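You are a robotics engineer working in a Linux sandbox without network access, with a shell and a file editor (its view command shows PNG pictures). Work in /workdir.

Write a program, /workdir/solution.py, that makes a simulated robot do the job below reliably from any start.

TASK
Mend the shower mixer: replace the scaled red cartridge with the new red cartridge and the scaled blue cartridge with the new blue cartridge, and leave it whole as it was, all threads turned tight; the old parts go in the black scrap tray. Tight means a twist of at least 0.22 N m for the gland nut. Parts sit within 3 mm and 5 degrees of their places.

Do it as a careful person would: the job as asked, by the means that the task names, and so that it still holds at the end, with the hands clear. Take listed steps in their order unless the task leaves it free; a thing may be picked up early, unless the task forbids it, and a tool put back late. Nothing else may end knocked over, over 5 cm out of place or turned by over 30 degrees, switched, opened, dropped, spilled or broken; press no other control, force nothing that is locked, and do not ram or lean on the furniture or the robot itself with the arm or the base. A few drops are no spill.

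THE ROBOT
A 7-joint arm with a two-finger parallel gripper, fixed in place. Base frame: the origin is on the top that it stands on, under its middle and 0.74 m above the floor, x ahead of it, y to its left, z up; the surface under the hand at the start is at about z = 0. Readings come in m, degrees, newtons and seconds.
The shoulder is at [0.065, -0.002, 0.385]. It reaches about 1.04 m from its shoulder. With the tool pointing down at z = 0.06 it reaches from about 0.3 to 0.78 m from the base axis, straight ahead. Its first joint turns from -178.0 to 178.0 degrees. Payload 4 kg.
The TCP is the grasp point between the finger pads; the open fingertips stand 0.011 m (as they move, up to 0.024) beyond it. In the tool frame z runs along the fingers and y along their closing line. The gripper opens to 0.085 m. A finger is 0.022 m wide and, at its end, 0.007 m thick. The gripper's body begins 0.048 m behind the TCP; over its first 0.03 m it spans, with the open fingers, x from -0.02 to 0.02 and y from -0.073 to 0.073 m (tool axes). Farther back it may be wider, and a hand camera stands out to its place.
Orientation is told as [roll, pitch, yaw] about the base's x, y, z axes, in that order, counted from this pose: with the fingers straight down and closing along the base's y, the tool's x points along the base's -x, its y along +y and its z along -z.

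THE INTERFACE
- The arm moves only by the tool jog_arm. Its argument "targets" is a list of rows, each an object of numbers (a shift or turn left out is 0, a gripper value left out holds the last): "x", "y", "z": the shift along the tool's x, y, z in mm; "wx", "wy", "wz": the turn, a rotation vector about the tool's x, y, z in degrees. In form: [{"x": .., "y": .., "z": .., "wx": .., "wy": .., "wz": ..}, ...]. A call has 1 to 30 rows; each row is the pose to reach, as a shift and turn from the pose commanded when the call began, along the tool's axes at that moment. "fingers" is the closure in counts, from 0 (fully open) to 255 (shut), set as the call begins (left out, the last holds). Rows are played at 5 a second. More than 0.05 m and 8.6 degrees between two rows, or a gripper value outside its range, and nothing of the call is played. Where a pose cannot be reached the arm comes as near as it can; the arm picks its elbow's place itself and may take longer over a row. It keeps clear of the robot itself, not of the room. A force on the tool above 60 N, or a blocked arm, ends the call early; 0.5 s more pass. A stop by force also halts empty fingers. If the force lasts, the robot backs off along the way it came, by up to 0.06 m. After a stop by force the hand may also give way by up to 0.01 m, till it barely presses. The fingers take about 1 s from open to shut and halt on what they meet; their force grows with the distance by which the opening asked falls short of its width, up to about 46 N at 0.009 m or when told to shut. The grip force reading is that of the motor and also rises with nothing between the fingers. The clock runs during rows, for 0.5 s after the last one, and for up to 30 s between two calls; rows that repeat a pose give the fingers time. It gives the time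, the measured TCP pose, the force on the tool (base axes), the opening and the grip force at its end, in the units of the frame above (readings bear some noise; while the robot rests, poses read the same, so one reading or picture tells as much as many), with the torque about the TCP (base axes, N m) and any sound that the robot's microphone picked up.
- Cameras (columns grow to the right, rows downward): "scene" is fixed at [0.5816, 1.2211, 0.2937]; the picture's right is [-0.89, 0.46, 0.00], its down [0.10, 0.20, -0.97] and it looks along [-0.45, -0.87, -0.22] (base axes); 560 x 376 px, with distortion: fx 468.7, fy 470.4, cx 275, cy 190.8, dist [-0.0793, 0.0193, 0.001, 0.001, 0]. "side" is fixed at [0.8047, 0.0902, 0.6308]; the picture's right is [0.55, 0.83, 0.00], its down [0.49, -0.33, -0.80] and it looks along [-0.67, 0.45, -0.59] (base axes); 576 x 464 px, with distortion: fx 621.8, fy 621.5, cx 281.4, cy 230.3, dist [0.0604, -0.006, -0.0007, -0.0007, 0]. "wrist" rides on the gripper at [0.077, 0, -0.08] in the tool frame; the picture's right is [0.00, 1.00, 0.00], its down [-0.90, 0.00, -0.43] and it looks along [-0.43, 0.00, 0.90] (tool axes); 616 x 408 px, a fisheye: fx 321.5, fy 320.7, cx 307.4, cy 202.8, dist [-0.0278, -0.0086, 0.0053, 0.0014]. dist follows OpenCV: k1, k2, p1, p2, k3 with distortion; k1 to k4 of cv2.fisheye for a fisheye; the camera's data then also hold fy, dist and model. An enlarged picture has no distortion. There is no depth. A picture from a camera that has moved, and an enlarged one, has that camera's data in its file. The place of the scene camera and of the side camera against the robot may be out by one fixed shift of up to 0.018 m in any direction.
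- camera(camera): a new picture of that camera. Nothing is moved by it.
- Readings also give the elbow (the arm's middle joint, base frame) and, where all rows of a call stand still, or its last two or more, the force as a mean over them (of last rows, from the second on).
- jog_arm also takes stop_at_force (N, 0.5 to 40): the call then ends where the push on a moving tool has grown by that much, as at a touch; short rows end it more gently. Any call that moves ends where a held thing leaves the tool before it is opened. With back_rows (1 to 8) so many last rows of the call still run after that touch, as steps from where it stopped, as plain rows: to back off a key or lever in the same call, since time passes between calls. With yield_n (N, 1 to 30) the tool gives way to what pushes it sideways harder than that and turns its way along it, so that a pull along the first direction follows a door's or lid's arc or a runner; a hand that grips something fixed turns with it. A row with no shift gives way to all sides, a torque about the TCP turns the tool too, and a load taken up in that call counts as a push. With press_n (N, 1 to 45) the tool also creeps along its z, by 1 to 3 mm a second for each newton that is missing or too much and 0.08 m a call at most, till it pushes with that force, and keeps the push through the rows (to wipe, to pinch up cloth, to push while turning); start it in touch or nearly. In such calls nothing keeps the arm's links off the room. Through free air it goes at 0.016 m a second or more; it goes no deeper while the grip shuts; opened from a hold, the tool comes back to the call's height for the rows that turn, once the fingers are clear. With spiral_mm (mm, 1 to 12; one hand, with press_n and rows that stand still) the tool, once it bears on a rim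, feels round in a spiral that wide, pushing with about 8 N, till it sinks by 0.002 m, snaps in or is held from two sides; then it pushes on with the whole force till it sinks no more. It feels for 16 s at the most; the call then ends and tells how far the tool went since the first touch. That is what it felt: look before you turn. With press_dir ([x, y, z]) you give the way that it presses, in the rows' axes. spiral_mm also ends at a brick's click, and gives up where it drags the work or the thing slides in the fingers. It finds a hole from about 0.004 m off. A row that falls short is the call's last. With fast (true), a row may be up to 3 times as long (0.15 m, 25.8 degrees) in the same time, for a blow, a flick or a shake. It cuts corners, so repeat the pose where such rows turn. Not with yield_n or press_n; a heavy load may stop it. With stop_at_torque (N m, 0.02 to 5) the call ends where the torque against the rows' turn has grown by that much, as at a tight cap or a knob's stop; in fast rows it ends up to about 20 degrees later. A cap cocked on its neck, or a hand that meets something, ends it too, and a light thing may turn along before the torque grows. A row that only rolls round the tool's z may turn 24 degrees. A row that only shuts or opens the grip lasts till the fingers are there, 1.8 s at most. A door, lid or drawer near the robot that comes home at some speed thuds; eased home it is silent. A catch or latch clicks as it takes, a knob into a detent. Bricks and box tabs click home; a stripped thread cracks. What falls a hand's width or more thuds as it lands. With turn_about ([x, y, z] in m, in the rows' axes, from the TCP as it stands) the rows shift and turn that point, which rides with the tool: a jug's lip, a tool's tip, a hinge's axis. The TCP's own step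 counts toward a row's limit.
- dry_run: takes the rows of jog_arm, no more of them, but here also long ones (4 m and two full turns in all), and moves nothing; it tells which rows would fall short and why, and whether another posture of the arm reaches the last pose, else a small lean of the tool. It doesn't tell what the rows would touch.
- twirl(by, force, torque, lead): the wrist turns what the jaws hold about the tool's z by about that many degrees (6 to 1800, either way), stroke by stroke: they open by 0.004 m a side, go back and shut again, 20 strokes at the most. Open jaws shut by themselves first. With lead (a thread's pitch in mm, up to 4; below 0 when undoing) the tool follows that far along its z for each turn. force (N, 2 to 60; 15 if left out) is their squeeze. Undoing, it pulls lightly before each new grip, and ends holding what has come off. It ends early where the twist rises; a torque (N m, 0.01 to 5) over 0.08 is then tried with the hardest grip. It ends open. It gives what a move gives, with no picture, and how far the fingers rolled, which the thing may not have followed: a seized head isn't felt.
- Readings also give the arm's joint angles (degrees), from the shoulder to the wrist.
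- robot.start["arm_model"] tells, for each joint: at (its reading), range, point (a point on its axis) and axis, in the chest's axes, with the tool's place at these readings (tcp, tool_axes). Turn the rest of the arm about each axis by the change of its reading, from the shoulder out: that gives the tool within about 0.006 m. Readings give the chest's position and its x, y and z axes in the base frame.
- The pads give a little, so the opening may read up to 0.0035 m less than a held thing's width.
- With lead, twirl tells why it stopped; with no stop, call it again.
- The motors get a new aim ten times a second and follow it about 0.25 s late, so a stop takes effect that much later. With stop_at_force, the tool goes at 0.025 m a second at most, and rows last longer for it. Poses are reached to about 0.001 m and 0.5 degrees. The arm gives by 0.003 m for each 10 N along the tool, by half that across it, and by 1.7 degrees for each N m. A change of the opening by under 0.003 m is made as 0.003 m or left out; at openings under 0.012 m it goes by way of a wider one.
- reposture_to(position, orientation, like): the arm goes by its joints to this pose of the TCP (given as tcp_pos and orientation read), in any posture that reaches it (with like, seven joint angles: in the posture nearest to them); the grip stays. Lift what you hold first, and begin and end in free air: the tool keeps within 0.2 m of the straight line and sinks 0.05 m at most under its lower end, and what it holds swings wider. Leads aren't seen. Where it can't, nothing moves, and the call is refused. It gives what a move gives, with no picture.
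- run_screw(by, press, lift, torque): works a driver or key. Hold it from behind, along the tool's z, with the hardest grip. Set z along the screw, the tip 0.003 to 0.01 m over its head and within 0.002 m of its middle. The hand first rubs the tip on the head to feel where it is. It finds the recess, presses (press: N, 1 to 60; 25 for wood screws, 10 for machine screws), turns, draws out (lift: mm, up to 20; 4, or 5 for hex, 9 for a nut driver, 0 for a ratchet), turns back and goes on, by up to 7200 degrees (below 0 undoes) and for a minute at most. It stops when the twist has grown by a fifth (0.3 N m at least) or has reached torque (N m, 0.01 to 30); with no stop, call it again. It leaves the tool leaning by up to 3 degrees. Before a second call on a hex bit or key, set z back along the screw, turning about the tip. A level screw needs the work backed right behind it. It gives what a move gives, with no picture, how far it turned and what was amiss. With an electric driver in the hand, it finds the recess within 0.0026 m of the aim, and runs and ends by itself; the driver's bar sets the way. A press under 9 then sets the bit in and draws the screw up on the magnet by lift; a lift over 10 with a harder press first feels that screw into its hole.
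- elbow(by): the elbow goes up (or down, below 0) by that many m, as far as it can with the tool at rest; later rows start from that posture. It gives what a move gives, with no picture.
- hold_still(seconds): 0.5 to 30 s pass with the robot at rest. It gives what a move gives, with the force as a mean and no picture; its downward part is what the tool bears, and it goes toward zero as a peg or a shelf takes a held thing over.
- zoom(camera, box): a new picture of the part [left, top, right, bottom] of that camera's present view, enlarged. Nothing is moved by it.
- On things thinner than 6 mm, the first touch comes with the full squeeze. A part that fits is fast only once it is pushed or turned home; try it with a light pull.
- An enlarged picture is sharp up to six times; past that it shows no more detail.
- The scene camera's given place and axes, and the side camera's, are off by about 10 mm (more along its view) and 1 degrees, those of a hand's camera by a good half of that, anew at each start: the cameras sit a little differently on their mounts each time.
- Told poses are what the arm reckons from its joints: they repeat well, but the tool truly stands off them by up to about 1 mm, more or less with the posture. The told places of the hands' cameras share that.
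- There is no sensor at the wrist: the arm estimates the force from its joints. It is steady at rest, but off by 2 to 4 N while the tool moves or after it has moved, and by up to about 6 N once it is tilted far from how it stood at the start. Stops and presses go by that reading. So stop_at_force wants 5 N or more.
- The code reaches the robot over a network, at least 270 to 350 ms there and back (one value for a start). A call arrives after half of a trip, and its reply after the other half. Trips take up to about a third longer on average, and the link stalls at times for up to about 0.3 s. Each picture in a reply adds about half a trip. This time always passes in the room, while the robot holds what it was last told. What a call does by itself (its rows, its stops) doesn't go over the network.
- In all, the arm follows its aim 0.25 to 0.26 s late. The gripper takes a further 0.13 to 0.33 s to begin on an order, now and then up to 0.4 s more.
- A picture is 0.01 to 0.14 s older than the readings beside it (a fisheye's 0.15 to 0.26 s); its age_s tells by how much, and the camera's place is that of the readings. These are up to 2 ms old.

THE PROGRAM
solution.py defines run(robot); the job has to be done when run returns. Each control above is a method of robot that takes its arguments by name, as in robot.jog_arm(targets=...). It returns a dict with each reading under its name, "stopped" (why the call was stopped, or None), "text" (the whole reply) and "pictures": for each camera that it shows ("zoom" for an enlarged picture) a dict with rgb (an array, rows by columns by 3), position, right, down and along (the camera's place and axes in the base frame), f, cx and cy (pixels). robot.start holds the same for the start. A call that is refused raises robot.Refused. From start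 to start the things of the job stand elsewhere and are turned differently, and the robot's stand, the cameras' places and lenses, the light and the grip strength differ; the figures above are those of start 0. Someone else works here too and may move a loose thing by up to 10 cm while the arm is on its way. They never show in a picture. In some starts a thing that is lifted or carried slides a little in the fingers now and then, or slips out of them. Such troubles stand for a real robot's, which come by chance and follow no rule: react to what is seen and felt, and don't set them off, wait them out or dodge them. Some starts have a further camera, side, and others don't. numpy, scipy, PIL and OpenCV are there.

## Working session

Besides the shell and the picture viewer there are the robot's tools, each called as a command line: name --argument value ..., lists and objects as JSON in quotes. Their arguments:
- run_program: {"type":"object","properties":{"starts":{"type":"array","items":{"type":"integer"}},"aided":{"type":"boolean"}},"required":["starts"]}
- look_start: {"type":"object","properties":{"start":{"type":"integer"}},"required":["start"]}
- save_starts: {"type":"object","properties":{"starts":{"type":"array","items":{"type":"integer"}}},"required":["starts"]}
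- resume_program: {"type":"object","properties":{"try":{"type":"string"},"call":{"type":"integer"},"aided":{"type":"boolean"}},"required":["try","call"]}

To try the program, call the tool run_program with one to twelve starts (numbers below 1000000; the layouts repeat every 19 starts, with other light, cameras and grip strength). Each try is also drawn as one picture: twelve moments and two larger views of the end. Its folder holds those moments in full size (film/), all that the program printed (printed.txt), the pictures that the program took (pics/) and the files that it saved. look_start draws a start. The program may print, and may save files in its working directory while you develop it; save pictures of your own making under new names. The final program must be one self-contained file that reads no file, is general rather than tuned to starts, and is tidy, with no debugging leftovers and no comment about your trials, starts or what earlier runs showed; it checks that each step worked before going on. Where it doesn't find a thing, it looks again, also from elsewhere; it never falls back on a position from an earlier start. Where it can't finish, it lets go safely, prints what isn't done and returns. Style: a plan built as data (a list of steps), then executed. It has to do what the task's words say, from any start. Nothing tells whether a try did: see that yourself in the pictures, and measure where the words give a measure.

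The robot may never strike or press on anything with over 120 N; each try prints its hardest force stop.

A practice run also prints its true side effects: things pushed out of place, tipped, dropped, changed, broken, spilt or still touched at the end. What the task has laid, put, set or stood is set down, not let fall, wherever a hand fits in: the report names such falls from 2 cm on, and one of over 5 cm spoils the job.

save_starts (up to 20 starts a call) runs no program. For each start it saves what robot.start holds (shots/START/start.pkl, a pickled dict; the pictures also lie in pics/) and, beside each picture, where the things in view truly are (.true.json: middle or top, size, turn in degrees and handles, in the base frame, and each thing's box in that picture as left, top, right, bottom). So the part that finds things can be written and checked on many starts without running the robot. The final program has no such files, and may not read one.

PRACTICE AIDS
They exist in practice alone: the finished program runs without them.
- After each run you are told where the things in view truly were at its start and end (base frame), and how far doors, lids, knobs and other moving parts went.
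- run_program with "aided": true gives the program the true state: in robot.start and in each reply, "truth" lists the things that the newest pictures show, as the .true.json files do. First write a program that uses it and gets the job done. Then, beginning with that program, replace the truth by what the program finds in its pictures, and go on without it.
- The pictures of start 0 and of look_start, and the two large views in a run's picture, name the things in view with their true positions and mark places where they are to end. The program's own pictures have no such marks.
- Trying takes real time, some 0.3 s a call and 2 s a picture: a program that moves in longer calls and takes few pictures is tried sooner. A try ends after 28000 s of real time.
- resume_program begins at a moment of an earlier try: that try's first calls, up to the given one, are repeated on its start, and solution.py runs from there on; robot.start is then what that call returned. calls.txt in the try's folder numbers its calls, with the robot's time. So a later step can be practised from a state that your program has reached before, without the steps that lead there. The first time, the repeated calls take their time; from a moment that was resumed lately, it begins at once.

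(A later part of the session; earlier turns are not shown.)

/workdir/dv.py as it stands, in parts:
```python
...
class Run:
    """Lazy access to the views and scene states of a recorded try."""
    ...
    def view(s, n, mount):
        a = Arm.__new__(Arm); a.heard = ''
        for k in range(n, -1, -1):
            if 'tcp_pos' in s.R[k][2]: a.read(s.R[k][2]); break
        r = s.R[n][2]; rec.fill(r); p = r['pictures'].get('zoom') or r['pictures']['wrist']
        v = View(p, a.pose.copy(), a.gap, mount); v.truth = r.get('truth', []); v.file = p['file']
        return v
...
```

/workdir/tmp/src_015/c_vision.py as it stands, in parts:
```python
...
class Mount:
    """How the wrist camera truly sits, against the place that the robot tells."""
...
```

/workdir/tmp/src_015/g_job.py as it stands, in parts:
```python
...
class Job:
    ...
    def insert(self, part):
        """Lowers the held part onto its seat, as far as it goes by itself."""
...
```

View /workdir/runs/015_start197/film.png

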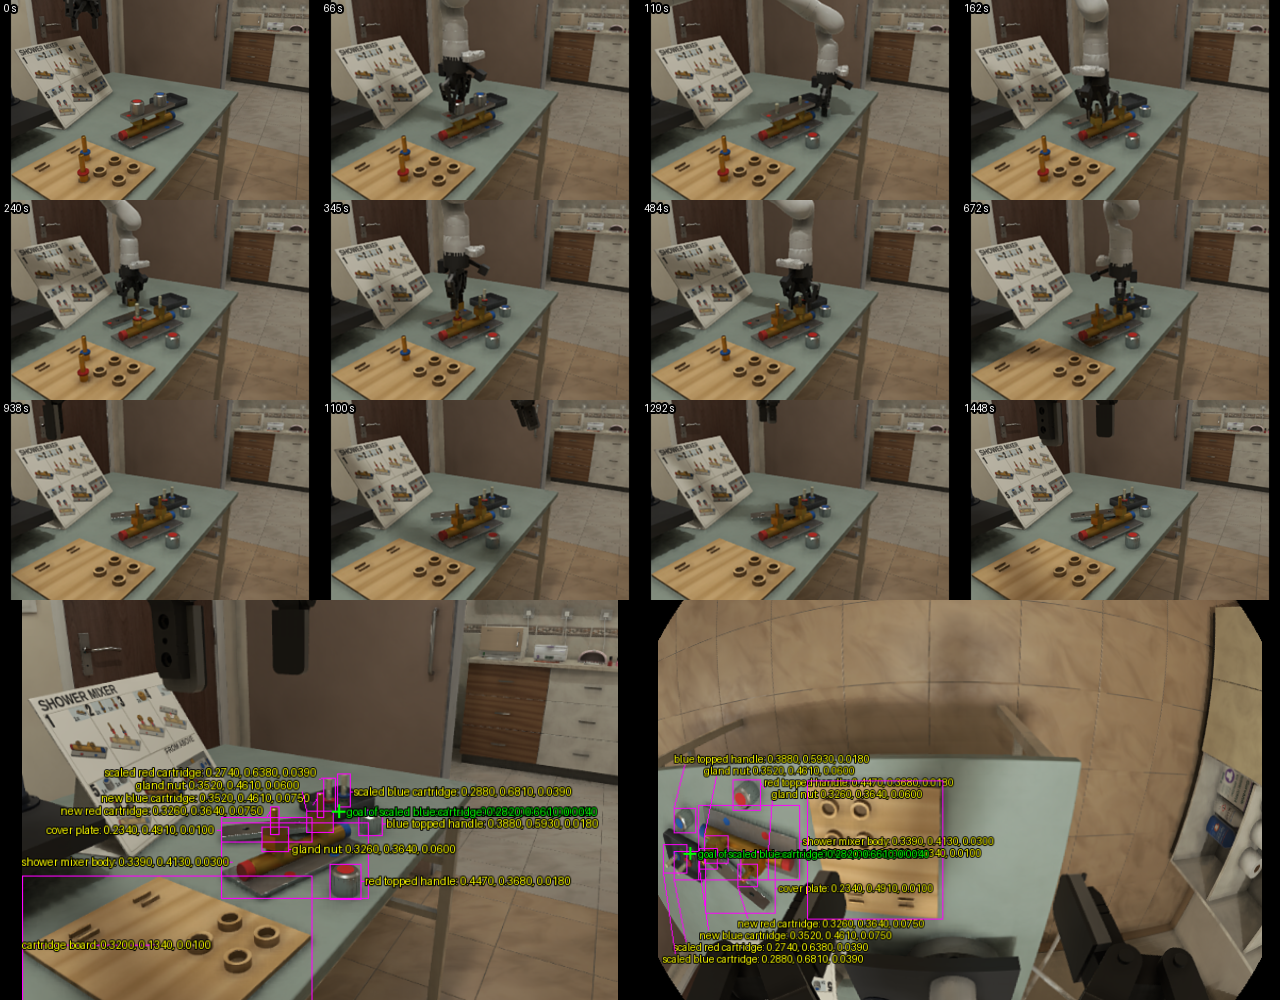

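```bash
cd /workdir; cat > tmp/v1.py <<'E'
import sys; sys.path.insert(0,'.')
from dv import *
name=sys.argv[1]; r=Run(name); ims=[]
for n in map(int,sys.argv[2:]):
    v=r.view(n,Mount()); ims.append(cv2.imread(v.file))
ims=[cv2.resize(i,(616,408)) if i.shape[:2]!=(408,616) else i for i in ims]
while len(ims)%2: ims.append(ims[0]*0)
cv2.imwrite('tmp/m.png',np.vstack([np.hstack(ims[i:i+2]) for i in range(0,len(ims),2)]))
E
python3 tmp/v1.py 015_start197 269 272 275 285 287 297; for s in 192 193 194 198 204 207; do echo "######## $s"; grep -n -B7 -A9 '^!!' runs/015_start$s/log.txt | cut -c1-230; done
```

```text
######## 192
101-  look #117 t306.9 p[505.0, 475.0, 171.0] roll-57 lean29
102-    track #117 mixer: s0.80 n756 [461.9, 449.2, 0.4] y-148.6 t0.0 d[-0.0, 0.0, 0.2] r[0.0, 0.0, 0.1] err [0.9, -0.8, 0.4] cpu0
103-    settle #117 new red cartridge: s0.65 n140 [504.3, 475.8, 40.5] y-28.6 t0.0 d[-0.4, 0.5, 0.0] r[-0.0, -0.0, 0.0] err [1.3, -0.2, 0.5] cpu0
104-== fit red gland nut #117 t306.9 real1222
105-  look #119 t309.8 p[417.0, 548.0, 168.0] roll-56 lean0
106-    track #119 red gland nut: s0.89 n153 [416.7, 548.0, 0.2] y-89.2 t0.0 d[-0.2, 0.2, -0.2] r[0.0, -0.0, 0.1] err [0.7, -1.0, 0.2] cpu0
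107-  feel #120 [416.7, 548.0, 25.2] -> False p[416.3, 548.4, 25.2] roll-56 lean0.1 F[-1.9, 1.7, 1.4] Tz0.19 gap0.0552
108:!! fit red gland nut: the fingers missed the red gland nut
109-  feel #123 [416.7, 548.0, 168.5] -> False p[416.7, 548.2, 168.4] roll-56 lean0.1 F[-0.6, 1.3, -0.7] Tz-0.14 gap0.0
110-  look #126 t331.7 p[416.0, 548.0, 169.0] roll4 lean0
111-    track #126 red gland nut: s0.15 n153 [406.6, 540.3, 0.0] y-86.7 t0.0 d[-10.1, -7.8, -0.1] r[0.0, -0.0, 2.4] err [24.6, -10.7, 0.0] cpu0
112-  look #128 t335.4 p[416.0, 549.0, 200.0] roll110 lean0
113-  look #130 t338.6 p[416.0, 548.0, 200.0] roll-0 lean0
114-  look #133 t345.4 p[417.0, 548.0, 200.0] roll-110 lean0
115-    settle #133 red gland nut: s0.28 n415 [503.1, 477.7, 49.6] y-120.8 t0.1  err [85.1, 53.7, 0.6] cpu1
116-    pin_down #133 red gland nut: s0.81 n503 [382.6, 550.6, 1.0] y23.5 t0.0  err [0.6, -0.4, 1.0] cpu10
117-  EXAMINED red gland nut s0.81 n503 [382.6, 550.6, 1.0] y23.5 t0.0 [{'centre': [0.382, 0.551, 0.011], 'yaw': 23.0, 'tilt': 0}, {'centre': [0.418, 0.424, 0.06], 'yaw': -149.0, 'tilt': 0}]
--
279-    track #348 mixer: s0.79 n801 [461.5, 449.0, 0.1] y-148.8 t0.0 d[-0.2, 0.3, 0.3] r[-0.0, 0.0, 0.1] err [0.5, -1.0, 0.1] cpu0
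280-    settle #348 cover plate: s0.63 n139 [462.0, 449.4, 71.3] y-148.9 t0.1 d[0.1, 0.1, -0.0] r[-0.0, 0.0, -0.1] err [1.0, -0.6, 0.3] cpu0
281-    track #348 mixer: s0.79 n799 [461.5, 448.9, 0.0] y-148.8 t0.0 d[-0.0, -0.0, -0.0] r[-0.0, 0.0, 0.0] err [0.5, -1.1, 0.0] cpu0
282-    settle #348 red handle: s0.84 n210 [504.2, 474.8, 83.0] y-148.8 t0.1 d[-0.0, -0.0, -0.1] r[-0.0, 0.0, 0.0] err [1.3, -1.2, -0.0] cpu0
283-    track #348 mixer: s0.79 n799 [461.5, 448.9, 0.0] y-148.8 t0.0 d[0.0, 0.0, 0.0] r[-0.0, 0.0, 0.0] err [0.5, -1.1, 0.0] cpu0
284-    settle #348 blue handle: s0.75 n220 [418.8, 423.0, 83.1] y-148.8 t0.0 d[-0.0, -0.1, -0.1] r[-0.0, -0.0, -0.0] err [0.8, -1.0, 0.1] cpu0
285-  feel #349 [461.7, 448.6, 199.9] -> False p[461.7, 448.6, 199.8] roll0 lean0.2 F[-3.0, 1.1, 1.9] Tz-0.03 gap0.0852
286:!! The mixer is mended.
287-END 902.6 3763
######## 193
99-  feel #112 [223.9, 474.4, 125.7] -> False p[223.9, 474.1, 125.1] roll-21 lean0.8 F[-1.3, 3.9, -0.2] Tz0.0 gap0.012
100-  feel #113 [223.9, 474.4, 94.7] -> True p[223.7, 474.5, 119.3] roll-21 lean0.8 F[-2.8, -0.5, 2.0] Tz-0.01 gap0.012
101-  SPIRAL t: 333.4 tcp_pos: [0.2242, 0.4745, 0.1022] orientation: [-0.5, 0.7, -131.4] force: [-4.2, 2.6, 7.6] mean force: [-1.82, -0.15, 9.0] torque: [-0.16, -0.22, 0.04] finger_gap: 0.012 grasp_force: 40.5 joint angles: [72.7,
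102-  feel #115 [224.2, 474.5, 94.7] -> True p[224.3, 473.9, 101.9] roll-21 lean0.8 F[-1.2, 3.8, 3.1] Tz-0.04 gap0.012
103-  look #119 t339.5 p[224.0, 474.0, 169.0] roll-21 lean1
104-    track #119 mixer: s0.80 n772 [233.3, 523.8, 0.3] y79.9 t0.1 d[-0.4, -0.0, 0.5] r[0.0, 0.1, 0.0] err [0.3, -0.2, 0.3] cpu0
105-    settle #119 new red cartridge: s0.71 n138 [225.8, 475.3, 43.2] y34.9 t0.1 d[1.2, 0.7, 3.0] r[0.0, 0.0, 0.0] err [1.8, 1.2, 3.2] cpu0
106:!! fit new red cartridge: the new red cartridge is not in its place
107-  feel #120 [224.2, 473.5, 169.4] -> False p[224.5, 473.5, 169.0] roll-21 lean0.8 F[-1.3, -0.2, 2.9] Tz0.07 gap0.0852
108-  look #122 t343.1 p[226.0, 475.0, 168.0] roll-21 lean0
109-    track #122 mixer: s0.83 n767 [233.3, 524.0, -0.1] y79.9 t0.1 d[0.1, 0.2, -0.4] r[-0.0, -0.0, -0.0] err [0.3, -0.0, -0.1] cpu0
110-    settle #122 new red cartridge: s0.71 n139 [226.0, 475.7, 43.0] y34.9 t0.1 d[0.2, 0.2, 0.2] r[0.0, -0.0, -0.0] err [2.0, 1.6, 3.0] cpu0
111-  feel #123 [226.0, 475.6, 105.0] -> False p[226.0, 475.1, 104.5] roll-21 lean0.1 F[-0.8, 2.3, 1.1] Tz0.07 gap0.0276
112-  feel #125 [226.0, 475.6, 206.5] -> False p[226.5, 475.6, 206.3] roll-21 lean0.1 F[-2.7, 0.6, -0.4] Tz-0.16 gap0.012
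113-  look #127 t356.0 p[206.0, 452.0, 206.0] roll-22 lean0
114-    track #127 mixer: s0.86 n491 [233.4, 523.6, -0.1] y79.9 t0.0 d[0.0, -0.4, 0.0] r[-0.0, -0.0, -0.0] err [0.4, -0.4, -0.1] cpu0
115-    in_hand #128 new red cartridge: s0.66 n62 [204.8, 449.7, 144.1] y35.1 t1.9 d[-1.1, -2.6, -0.9] r[-1.4, 1.2, 0.0] err [1.6, 0.6, 2.0] cpu0
--
367-    track #447 mixer: s0.79 n805 [233.5, 523.9, 0.1] y79.6 t0.1 d[-0.1, 0.2, -0.2] r[0.0, -0.0, 0.1] err [0.6, -0.1, 0.1] cpu0
368-    settle #447 cover plate: s0.76 n148 [233.4, 524.5, 71.1] y79.7 t0.1 d[-0.1, 0.2, -0.1] r[0.0, -0.0, 0.0] err [0.5, 0.5, 0.1] cpu0
369-    track #447 mixer: s0.80 n805 [233.6, 523.8, -0.1] y79.6 t0.1 d[0.0, -0.1, -0.1] r[-0.0, -0.0, -0.0] err [0.6, -0.2, -0.1] cpu0
370-    settle #447 red handle: s0.77 n222 [224.8, 474.9, 83.3] y79.6 t0.1 d[0.1, 0.2, 0.3] r[0.0, 0.0, -0.0] err [0.9, 0.9, 0.3] cpu0
371-    track #447 mixer: s0.80 n805 [233.6, 523.8, -0.0] y79.6 t0.1 d[-0.0, 0.0, 0.0] r[-0.0, 0.0, -0.0] err [0.6, -0.2, -0.0] cpu0
372-    settle #447 blue handle: s0.81 n206 [242.9, 573.1, 83.1] y79.6 t0.1 d[0.1, 0.0, 0.0] r[0.0, -0.0, -0.0] err [1.0, 0.1, 0.1] cpu0
373-  feel #448 [233.7, 523.4, 200.2] -> False p[233.7, 523.3, 200.4] roll0 lean0.1 F[-1.0, 2.9, 2.4] Tz-0.13 gap0.0848
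374:!! The mixer is mended.
375-END 1199.1 4571
######## 194
240-  look #296 t786.2 p[637.0, 113.0, 169.0] roll7 lean0
241-    track #296 mixer: s0.72 n756 [587.5, 109.7, -0.0] y-177.0 t0.1 d[0.1, -0.2, 0.3] r[0.1, -0.1, 0.0] err [-0.5, 0.7, -0.0] cpu0
242-    settle #296 red handle: s0.70 n218 [637.4, 112.2, 83.1] y-177.0 t0.1 d[-0.0, -0.1, 0.1] r[-0.0, -0.0, -0.0] err [-0.6, 0.1, 0.1] cpu0
243-== fit blue handle #296 t786.2 real3481
244-  look #298 t790.5 p[432.0, 352.0, 170.0] roll2 lean0
245-    track #298 blue handle: s0.69 n218 [433.6, 352.2, 0.1] y-150.0 t0.0 d[0.2, -0.1, -0.2] r[-0.0, -0.0, 0.0] err [-0.4, 0.2, 0.1] cpu0
246-  feel #299 [433.6, 352.2, 27.1] -> True p[433.6, 351.9, 84.8] roll2 lean0.5 F[1.5, 2.5, 0.1] Tz-0.04 gap0.0579
247:!! fit blue handle: something is in the way of the blue handle
248-  feel #301 [433.6, 352.2, 168.5] -> False p[434.5, 352.7, 168.8] roll2 lean0.4 F[-0.7, 1.9, -0.9] Tz-0.07 gap0.0579
249-  look #303 t803.2 p[434.0, 352.0, 168.0] roll-28 lean0
250-    track #303 blue handle: s0.68 n218 [433.3, 352.1, 0.1] y-150.0 t0.0 d[-0.3, -0.1, -0.0] r[0.0, 0.0, -0.0] err [-0.7, 0.1, 0.1] cpu0
251-  feel #304 [433.3, 352.1, 27.1] -> False p[433.1, 352.6, 27.1] roll-29 lean0.2 F[0.8, 3.3, 0.5] Tz0.05 gap0.0579
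252-  feel #306 [433.3, 352.1, 172.0] -> False p[433.0, 352.5, 172.8] roll-29 lean0.2 F[-0.7, 1.4, -3.3] Tz-0.07 gap0.0411
253-  look #308 t821.8 p[507.0, 113.0, 172.0] roll-26 lean0
254-    track #308 mixer: s0.74 n374 [587.5, 109.3, -0.6] y-176.9 t0.0 d[0.0, -0.5, -0.6] r[-0.1, -0.0, 0.1] err [-0.5, 0.3, -0.6] cpu0
255-    in_hand #309 blue handle: s0.80 n129 [507.6, 112.0, 145.2] y-176.9 t0.0 d[0.0, -0.7, 0.4] r[-0.1, 0.1, 0.0] err [-0.4, -1.0, 1.2] cpu0
256-  feel #311 [537.4, 107.3, 140.0] -> False p[537.4, 107.1, 139.2] roll-25 lean0.1 F[0.0, 3.2, 1.1] Tz0.04 gap0.0411
--
270-    track #329 mixer: s0.79 n808 [587.6, 109.5, 0.2] y-176.8 t0.1 d[0.1, -0.1, 0.2] r[-0.0, 0.0, -0.1] err [-0.4, 0.4, 0.2] cpu0
271-    settle #329 cover plate: s0.69 n148 [588.2, 109.7, 71.2] y-176.8 t0.1 d[0.3, 0.3, -0.0] r[-0.0, 0.0, -0.1] err [0.2, -0.4, 0.2] cpu0
272-    track #329 mixer: s0.80 n804 [587.6, 109.4, 0.2] y-176.8 t0.1 d[-0.0, -0.1, -0.0] r[-0.0, 0.0, 0.0] err [-0.4, 0.4, 0.2] cpu0
273-    settle #329 red handle: s0.87 n208 [637.5, 112.0, 83.3] y-176.8 t0.1 d[-0.0, 0.0, 0.0] r[-0.0, 0.0, 0.0] err [-0.5, 0.0, 0.3] cpu0
274-    track #329 mixer: s0.80 n804 [587.6, 109.4, 0.2] y-176.8 t0.1 d[0.0, -0.0, -0.0] r[-0.0, -0.0, -0.0] err [-0.4, 0.4, 0.2] cpu0
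275-    settle #329 blue handle: s0.76 n222 [537.6, 106.4, 83.2] y-176.8 t0.1 d[-0.0, -0.1, 0.0] r[-0.0, -0.0, -0.0] err [-0.4, -0.6, 0.2] cpu0
276-  feel #330 [587.4, 109.5, 199.8] -> False p[587.4, 109.3, 199.5] roll-0 lean0.0 F[-1.4, 1.6, -0.5] Tz0.0 gap0.0849
277:!! The mixer is mended.
278-END 856.6 3699
######## 198
187-  look #222 t612.4 p[585.0, 60.0, 172.0] roll-77 lean21
188-    track #222 mixer: s0.76 n835 [611.5, 16.7, -0.0] y121.9 t0.1 d[-0.1, 0.0, 0.4] r[0.0, -0.0, 0.1] err [-0.5, -0.3, -0.0] cpu0
189-    settle #222 new blue cartridge: s0.67 n138 [584.8, 59.5, 40.0] y-43.1 t0.1 d[-0.3, 0.3, 0.0] r[0.0, -0.0, -0.0] err [-0.3, 0.5, -0.0] cpu0
190-== fit blue gland nut #222 t612.4 real2628
191-  look #224 t616.8 p[448.0, 382.0, 169.0] roll-60 lean0
192-    track #224 blue gland nut: s0.92 n153 [448.0, 382.2, 0.0] y-165.3 t0.0 d[0.2, 0.0, -0.0] r[0.0, 0.0, -0.3] err [-1.0, 0.2, 0.0] cpu0
193-  feel #225 [448.0, 382.2, 25.0] -> False p[449.0, 382.5, 25.6] roll-60 lean0.2 F[0.4, 2.2, 0.8] Tz0.29 gap0.0551
194:!! fit blue gland nut: the fingers missed the blue gland nut
195-  feel #228 [448.0, 382.2, 168.5] -> False p[448.9, 382.0, 169.7] roll-60 lean0.1 F[-0.5, -0.5, 0.0] Tz0.12 gap0.0
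196-  look #230 t636.7 p[449.0, 382.0, 169.0] roll0 lean0
197-    track #230 blue gland nut: s0.03 n153 [435.5, 380.8, 0.0] y-161.8 t0.0 d[-12.6, -1.4, -0.0] r[-0.0, 0.0, 3.5] err [-101.5, -12.2, 0.0] cpu0
198-  look #233 t642.5 p[448.0, 383.0, 200.0] roll-110 lean0
199-  look #236 t648.2 p[448.0, 382.0, 200.0] roll-0 lean0
200-  look #239 t654.5 p[448.0, 383.0, 200.0] roll110 lean0
201-    settle #239 blue gland nut: s0.34 n158 [585.9, 57.0, 48.6] y120.5 t0.1  err [-53.1, 83.0, -0.4] cpu0
202-    pin_down #239 blue gland nut: s0.83 n165 [666.1, -208.0, 28.8] y43.9 t142.5  err [31.9, -177.4, -39.9] cpu12
203-  EXAMINED blue gland nut s0.83 n165 [666.1, -208.0, 28.8] y43.9 t142.5 [{'centre': [0.639, -0.026, 0.06], 'yaw': -72.0, 'tilt': 0}, {'centre': [0.537, 0.393, 0.011], 'yaw': -41.0, 'tilt': 0}]
204-  look #241 t672.4 p[666.0, -208.0, 330.0] roll110 lean0
205-  look #244 t678.0 p[666.0, -208.0, 331.0] roll0 lean0
206-  look #247 t684.1 p[666.0, -208.0, 330.0] roll-110 lean0
207-    settle #247 blue gland nut: s0.40 n295 [585.0, 59.6, 47.7] y122.5 t0.0  err [-54.0, 85.6, -1.3] cpu0
208-    pin_down #247 blue gland nut: s0.69 n207 [-84.1, -920.5, 8.0] y-118.3 t25.0  err [-725.3, -898.6, -42.0] cpu2
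209-  EXAMINED blue gland nut s0.69 n207 [-84.1, -920.5, 8.0] y-118.3 t25.0 [{'centre': [0.639, -0.026, 0.06], 'yaw': -72.0, 'tilt': 0}, {'centre': [0.537, 0.393, 0.011], 'yaw': -41.0, 'tilt': 0}]
210:!! fit blue gland nut: there is no way to take the blue gland nut
211-  feel #248 [665.9, -208.2, 330.0] -> False p[665.8, -208.3, 329.9] roll-110 lean0.1 F[-0.3, -1.0, -1.3] Tz0.06 gap0.0847
212-  look #250 t691.9 p[696.0, -534.0, 182.0] roll-110 lean24
213-  look #253 t698.0 p[696.0, -534.0, 183.0] roll0 lean24
214-  look #255 t701.7 p[696.0, -533.0, 182.0] roll110 lean24
215-    settle #255 blue gland nut: s0.00 n0 [584.7, 59.7, 47.7] y122.1 t0.0  err [-54.3, 85.7, -1.3] cpu0
216-    pin_down #255 blue gland nut: s0.49 n207 [432.9, -584.8, 23.5] y119.5 t90.0  err [-211.5, -549.2, -36.5] cpu1
217-  EXAMINED blue gland nut s0.49 n207 [432.9, -584.8, 23.5] y119.5 t90.0 [{'centre': [0.639, -0.026, 0.06], 'yaw': -72.0, 'tilt': 0}, {'centre': [0.537, 0.393, 0.011], 'yaw': -41.0, 'tilt': 0}]
218-  look #257 t706.0 p[539.0, -401.0, 323.0] roll110 lean12
219-  look #259 t709.4 p[539.0, -402.0, 323.0] roll-0 lean12
220-  look #262 t715.9 p[539.0, -402.0, 323.0] roll-110 lean12
221-    settle #262 blue gland nut: s0.39 n109 [586.1, 60.1, 48.0] y122.0 t0.1  err [-52.9, 86.1, -1.0] cpu0
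222-    pin_down #262 blue gland nut: s0.68 n141 [599.7, 386.6, 15.7] y-48.5 t144.8  err [66.9, -11.2, -4.3] cpu3
223-  EXAMINED blue gland nut s0.68 n141 [599.7, 386.6, 15.7] y-48.5 t144.8 [{'centre': [0.639, -0.026, 0.06], 'yaw': -72.0, 'tilt': 0}, {'centre': [0.537, 0.393, 0.011], 'yaw': -41.0, 'tilt': 0}]
224:!! fit blue gland nut: there is no way to take the blue gland nut
225-  feel #263 [538.7, -401.6, 322.9] -> False p[538.8, -401.4, 323.0] roll-110 lean12.1 F[-0.1, 0.6, 2.0] Tz0.13 gap0.0847
226-  look #265 t730.6 p[599.0, 387.0, 201.0] roll-110 lean0
227-  look #268 t736.7 p[600.0, 387.0, 200.0] roll0 lean0
228-  look #271 t742.7 p[600.0, 387.0, 200.0] roll110 lean0
229-    settle #271 blue gland nut: s0.29 n63 [584.7, 57.7, 48.3] y121.7 t0.0  err [-54.3, 83.7, -0.7] cpu0
230-    pin_down #271 blue gland nut: s0.86 n503 [535.9, 392.9, -0.3] y19.3 t0.0  err [-1.1, -0.1, -0.3] cpu11
231-  EXAMINED blue gland nut s0.86 n503 [535.9, 392.9, -0.3] y19.3 t0.0 [{'centre': [0.639, -0.026, 0.06], 'yaw': -72.0, 'tilt': 0}, {'centre': [0.537, 0.393, 0.011], 'yaw': -41.0, 'tilt': 0}]
232-  look #273 t757.7 p[536.0, 393.0, 169.0] roll10 lean0
233-    track #273 blue gland nut: s0.83 n153 [536.2, 392.8, 0.2] y18.5 t0.0 d[0.3, -0.1, 0.5] r[-0.0, 0.0, -0.8] err [-0.8, -0.2, 0.2] cpu0
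--
273-  look #326 t903.4 p[611.0, 16.0, 168.0] roll-60 lean0
274-    track #326 mixer: s0.76 n616 [610.9, 16.8, 0.2] y122.0 t0.1 d[0.1, -0.1, 0.2] r[0.1, -0.1, -0.1] err [-1.1, -0.3, 0.2] cpu0
275-    settle #326 cover plate: s0.80 n222 [610.8, 16.7, 71.3] y121.9 t0.1 d[-0.0, 0.1, 0.1] r[0.0, 0.0, -0.2] err [-1.2, -0.3, 0.3] cpu0
276-== fit red handle #326 t903.4 real3629
277-  look #328 t907.2 p[613.0, 232.0, 169.0] roll-53 lean0
278-    track #328 red handle: s0.69 n220 [612.8, 232.4, 0.1] y150.0 t0.0 d[0.1, 0.2, 0.1] r[-0.0, 0.0, 0.0] err [-0.2, -0.6, 0.1] cpu0
279-  feel #329 [612.8, 232.4, 27.1] -> False p[613.1, 232.0, 27.1] roll-53 lean0.1 F[-2.4, 0.4, 0.3] Tz0.14 gap0.0581
280:!! fit red handle: the load slipped
281-  feel #333 [613.3, 232.6, 168.6] -> False p[613.0, 232.2, 168.5] roll-53 lean0.1 F[0.7, 1.0, 0.0] Tz0.02 gap0.0
282-  look #335 t928.1 p[613.0, 232.0, 200.0] roll-110 lean0
283-  look #337 t931.5 p[613.0, 232.0, 200.0] roll0 lean0
284-  look #340 t938.4 p[613.0, 233.0, 200.0] roll110 lean0
285-    settle #340 red handle: s0.11 n204 [637.2, -26.0, 83.7] y122.0 t0.1  err [47.2, -218.0, 80.7] cpu0
286-    pin_down #340 red handle: s0.73 n115 [314.6, -69.9, 34.7] y-141.3 t120.0  err [-287.6, -271.7, 4.7] cpu15
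287-  EXAMINED red handle s0.73 n115 [314.6, -69.9, 34.7] y-141.3 t120.0 [{'centre': [0.59, 0.192, 0.021], 'yaw': 148.0, 'tilt': 90}]
288-  look #342 t957.5 p[417.0, -98.0, 329.0] roll110 lean0
289-  look #345 t963.4 p[417.0, -98.0, 329.0] roll0 lean0
--
381-    track #462 mixer: s0.81 n812 [611.0, 16.5, 0.3] y122.0 t0.0 d[-0.2, 0.0, -0.0] r[0.1, -0.0, -0.1] err [-1.0, -0.5, 0.3] cpu0
382-    settle #462 cover plate: s0.84 n197 [611.1, 16.5, 71.5] y121.9 t0.1 d[-0.0, -0.1, 0.1] r[0.0, -0.0, -0.0] err [-0.9, -0.5, 0.5] cpu0
383-    track #462 mixer: s0.81 n811 [611.0, 16.5, 0.3] y122.0 t0.0 d[0.0, 0.0, -0.0] r[0.0, -0.0, 0.0] err [-0.9, -0.5, 0.3] cpu0
384-    settle #462 red handle: s0.74 n218 [637.8, -25.9, 83.3] y122.0 t0.0 d[0.1, 0.0, 0.0] r[-0.0, -0.0, -0.0] err [-0.2, 0.1, 0.3] cpu0
385-    track #462 mixer: s0.81 n811 [611.0, 16.5, 0.3] y122.0 t0.0 d[0.0, 0.0, 0.0] r[0.0, -0.0, -0.0] err [-0.9, -0.5, 0.3] cpu0
386-    settle #462 blue handle: s0.75 n220 [584.7, 58.9, 83.4] y122.0 t0.0 d[0.1, 0.0, 0.1] r[0.0, -0.0, -0.0] err [-0.3, -0.1, 0.4] cpu0
387-  feel #463 [611.4, 16.1, 200.0] -> False p[611.6, 15.8, 199.9] roll-0 lean0.1 F[-0.7, 0.7, -0.7] Tz0.18 gap0.0851
388:!! The mixer is mended.
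389-END 1306.2 4733
######## 204
214-  look #261 t760.3 p[525.0, 538.0, 169.0] roll-43 lean0
215-    track #261 mixer: s0.84 n861 [515.0, 488.2, -0.1] y78.4 t0.1 d[-0.7, -0.0, -0.1] r[0.0, 0.1, -0.0] err [0.0, -0.8, -0.1] cpu0
216-    settle #261 blue gland nut: s0.90 n135 [525.0, 537.2, 48.9] y-82.7 t0.1 d[0.3, 0.1, 0.1] r[-0.0, -0.0, -1.6] err [-0.0, -0.8, -0.1] cpu1
217-== fit cover plate #261 t760.3 real3366
218-  look #263 t764.7 p[387.0, 518.0, 168.0] roll17 lean0
219-    track #263 cover plate: s0.96 n252 [387.3, 517.8, 0.1] y74.9 t0.0 d[-0.3, -0.1, 0.0] r[0.0, -0.0, -0.0] err [0.3, -0.2, 0.1] cpu0
220-  feel #265 [387.3, 517.8, 22.1] -> False p[387.4, 519.0, 25.4] roll17 lean0.2 F[-0.4, -0.6, 7.0] Tz0.21 gap0.0727
221:!! fit cover plate: something is in the way of the cover plate
222-  feel #267 [387.3, 517.8, 168.5] -> False p[387.1, 517.7, 168.4] roll17 lean0.2 F[-0.5, 0.3, -0.2] Tz0.02 gap0.0725
223-  look #269 t783.2 p[392.0, 537.0, 168.0] roll17 lean0
224-    track #269 cover plate: s0.09 n270 [387.7, 513.5, 0.0] y75.3 t0.0 d[0.4, -4.3, -0.1] r[-0.0, 0.0, 0.4] err [53.7, 66.5, 0.0] cpu0
225-  look #272 t788.7 p[387.0, 518.0, 200.0] roll110 lean0
226-  look #275 t794.9 p[388.0, 518.0, 200.0] roll0 lean0
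227-  look #278 t800.9 p[387.0, 518.0, 200.0] roll-110 lean0
228-    settle #278 cover plate: s0.23 n693 [517.0, 488.7, 71.7] y78.1 t0.1  err [183.0, 41.7, 71.7] cpu0
229-    pin_down #278 cover plate: s0.84 n928 [334.5, 446.7, 0.2] y75.1 t0.0  err [0.5, -0.3, 0.2] cpu5
230-  EXAMINED cover plate s0.84 n928 [334.5, 446.7, 0.2] y75.1 t0.0 [{'centre': [0.334, 0.447, 0.005], 'yaw': 75.0, 'tilt': 0}]
--
280-    track #345 mixer: s0.84 n806 [515.4, 488.0, 0.2] y78.4 t0.1 d[0.2, -0.0, 0.2] r[0.1, -0.0, 0.1] err [0.4, -1.0, 0.2] cpu0
281-    settle #345 cover plate: s0.84 n180 [515.2, 487.8, 71.0] y78.6 t0.0 d[-0.0, -0.0, -0.0] r[-0.0, -0.0, 0.1] err [1.2, -0.2, 0.0] cpu0
282-    track #345 mixer: s0.84 n805 [515.4, 488.1, 0.2] y78.4 t0.1 d[0.0, 0.0, 0.0] r[0.0, 0.0, -0.0] err [0.4, -1.0, 0.2] cpu0
283-    settle #345 red handle: s0.81 n220 [505.5, 439.1, 83.4] y78.4 t0.0 d[0.1, 0.1, 0.1] r[0.0, -0.0, -0.0] err [0.5, -0.9, 0.4] cpu0
284-    track #345 mixer: s0.85 n805 [515.3, 488.1, 0.2] y78.4 t0.1 d[-0.0, 0.0, 0.0] r[0.0, -0.0, -0.0] err [0.4, -1.0, 0.2] cpu0
285-    settle #345 blue handle: s0.80 n216 [525.6, 537.0, 83.4] y78.4 t0.0 d[0.0, -0.0, 0.0] r[-0.0, -0.0, 0.0] err [0.6, -1.0, 0.4] cpu0
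286-  feel #346 [515.2, 488.1, 199.8] -> False p[515.3, 488.1, 199.8] roll0 lean0.2 F[0.3, 0.1, 0.2] Tz-0.01 gap0.0848
287:!! The mixer is mended.
288-END 955.3 3913
######## 207
183-  look #224 t628.8 p[336.0, 566.0, 168.0] roll15 lean0
184-    track #224 mixer: s0.76 n820 [314.5, 521.1, -0.4] y64.1 t0.1 d[-0.1, 0.0, -0.0] r[-0.0, -0.0, -0.0] err [0.4, 0.1, -0.4] cpu0
185-    settle #224 new blue cartridge: s0.66 n139 [335.8, 566.0, 39.5] y19.1 t0.1 d[-0.4, -0.1, -0.0] r[-0.0, 0.0, -0.0] err [0.8, -0.0, -0.5] cpu0
186-== fit blue gland nut #224 t628.8 real2746
187-  look #226 t632.6 p[538.0, 458.0, 168.0] roll2 lean0
188-    track #226 blue gland nut: s0.78 n153 [537.3, 457.8, 0.4] y74.3 t0.0 d[0.0, -0.2, 0.0] r[-0.0, 0.0, -1.1] err [0.3, -0.2, 0.4] cpu0
189-  feel #227 [537.3, 457.8, 25.4] -> False p[537.9, 458.7, 25.4] roll1 lean0.2 F[1.0, -0.7, 2.2] Tz0.12 gap0.0551
190:!! fit blue gland nut: the fingers missed the blue gland nut
191-  feel #230 [537.3, 457.8, 168.5] -> False p[537.5, 458.3, 168.7] roll1 lean0.2 F[0.8, -0.2, -0.8] Tz-0.15 gap0.0
192-  look #233 t654.0 p[538.0, 458.0, 169.0] roll-59 lean0
193-    track #233 blue gland nut: s0.12 n153 [523.5, 445.6, -0.0] y76.1 t0.0 d[-13.8, -12.2, -0.4] r[0.0, -0.0, 1.8] err [-33.5, 68.6, -0.0] cpu0
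194-  look #235 t656.9 p[537.0, 458.0, 200.0] roll-110 lean0
195-  look #238 t662.1 p[537.0, 458.0, 200.0] roll0 lean0
196-  look #241 t667.9 p[538.0, 458.0, 200.0] roll110 lean0
197-    settle #241 blue gland nut: s0.29 n159 [335.9, 565.7, 48.9] y62.9 t0.0  err [43.8, 89.7, -0.1] cpu0
198-    pin_down #241 blue gland nut: s0.77 n448 [556.9, 377.7, 0.6] y17.5 t0.0  err [-0.1, 0.7, 0.6] cpu8
199-  EXAMINED blue gland nut s0.77 n448 [556.9, 377.7, 0.6] y17.5 t0.0 [{'centre': [0.292, 0.476, 0.06], 'yaw': -143.0, 'tilt': 0}, {'centre': [0.557, 0.377, 0.011], 'yaw': -163.0, 'tilt': 0}]
--
280-    track #343 mixer: s0.72 n801 [314.3, 521.4, -0.0] y64.0 t0.0 d[0.1, -0.2, -0.1] r[0.0, -0.0, 0.1] err [0.4, 0.4, -0.0] cpu0
281-    settle #343 cover plate: s0.73 n148 [313.5, 520.9, 70.8] y64.1 t0.0 d[-0.7, -0.4, -0.0] r[-0.0, 0.0, 0.1] err [0.5, -0.1, -0.2] cpu0
282-    track #343 mixer: s0.75 n802 [314.4, 521.4, -0.0] y64.0 t0.0 d[0.1, -0.0, 0.0] r[-0.0, 0.0, 0.0] err [0.4, 0.4, -0.0] cpu0
283-    settle #343 red handle: s0.69 n220 [292.8, 476.5, 83.1] y64.0 t0.0 d[0.1, 0.0, 0.1] r[-0.0, -0.0, -0.0] err [0.8, 0.5, 0.1] cpu0
284-    track #343 mixer: s0.75 n802 [314.4, 521.4, 0.0] y64.0 t0.0 d[-0.0, -0.0, 0.0] r[-0.0, -0.0, -0.0] err [0.4, 0.4, 0.0] cpu0
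285-    settle #343 blue handle: s0.80 n208 [336.6, 566.5, 83.2] y64.0 t0.0 d[0.1, -0.0, 0.0] r[-0.0, -0.0, -0.0] err [0.6, 0.5, 0.2] cpu0
286-  feel #344 [314.3, 521.4, 200.1] -> False p[314.4, 521.2, 200.0] roll0 lean0.2 F[1.2, 0.2, 1.7] Tz-0.11 gap0.0853
287:!! The mixer is mended.
288-END 918.2 3791
```

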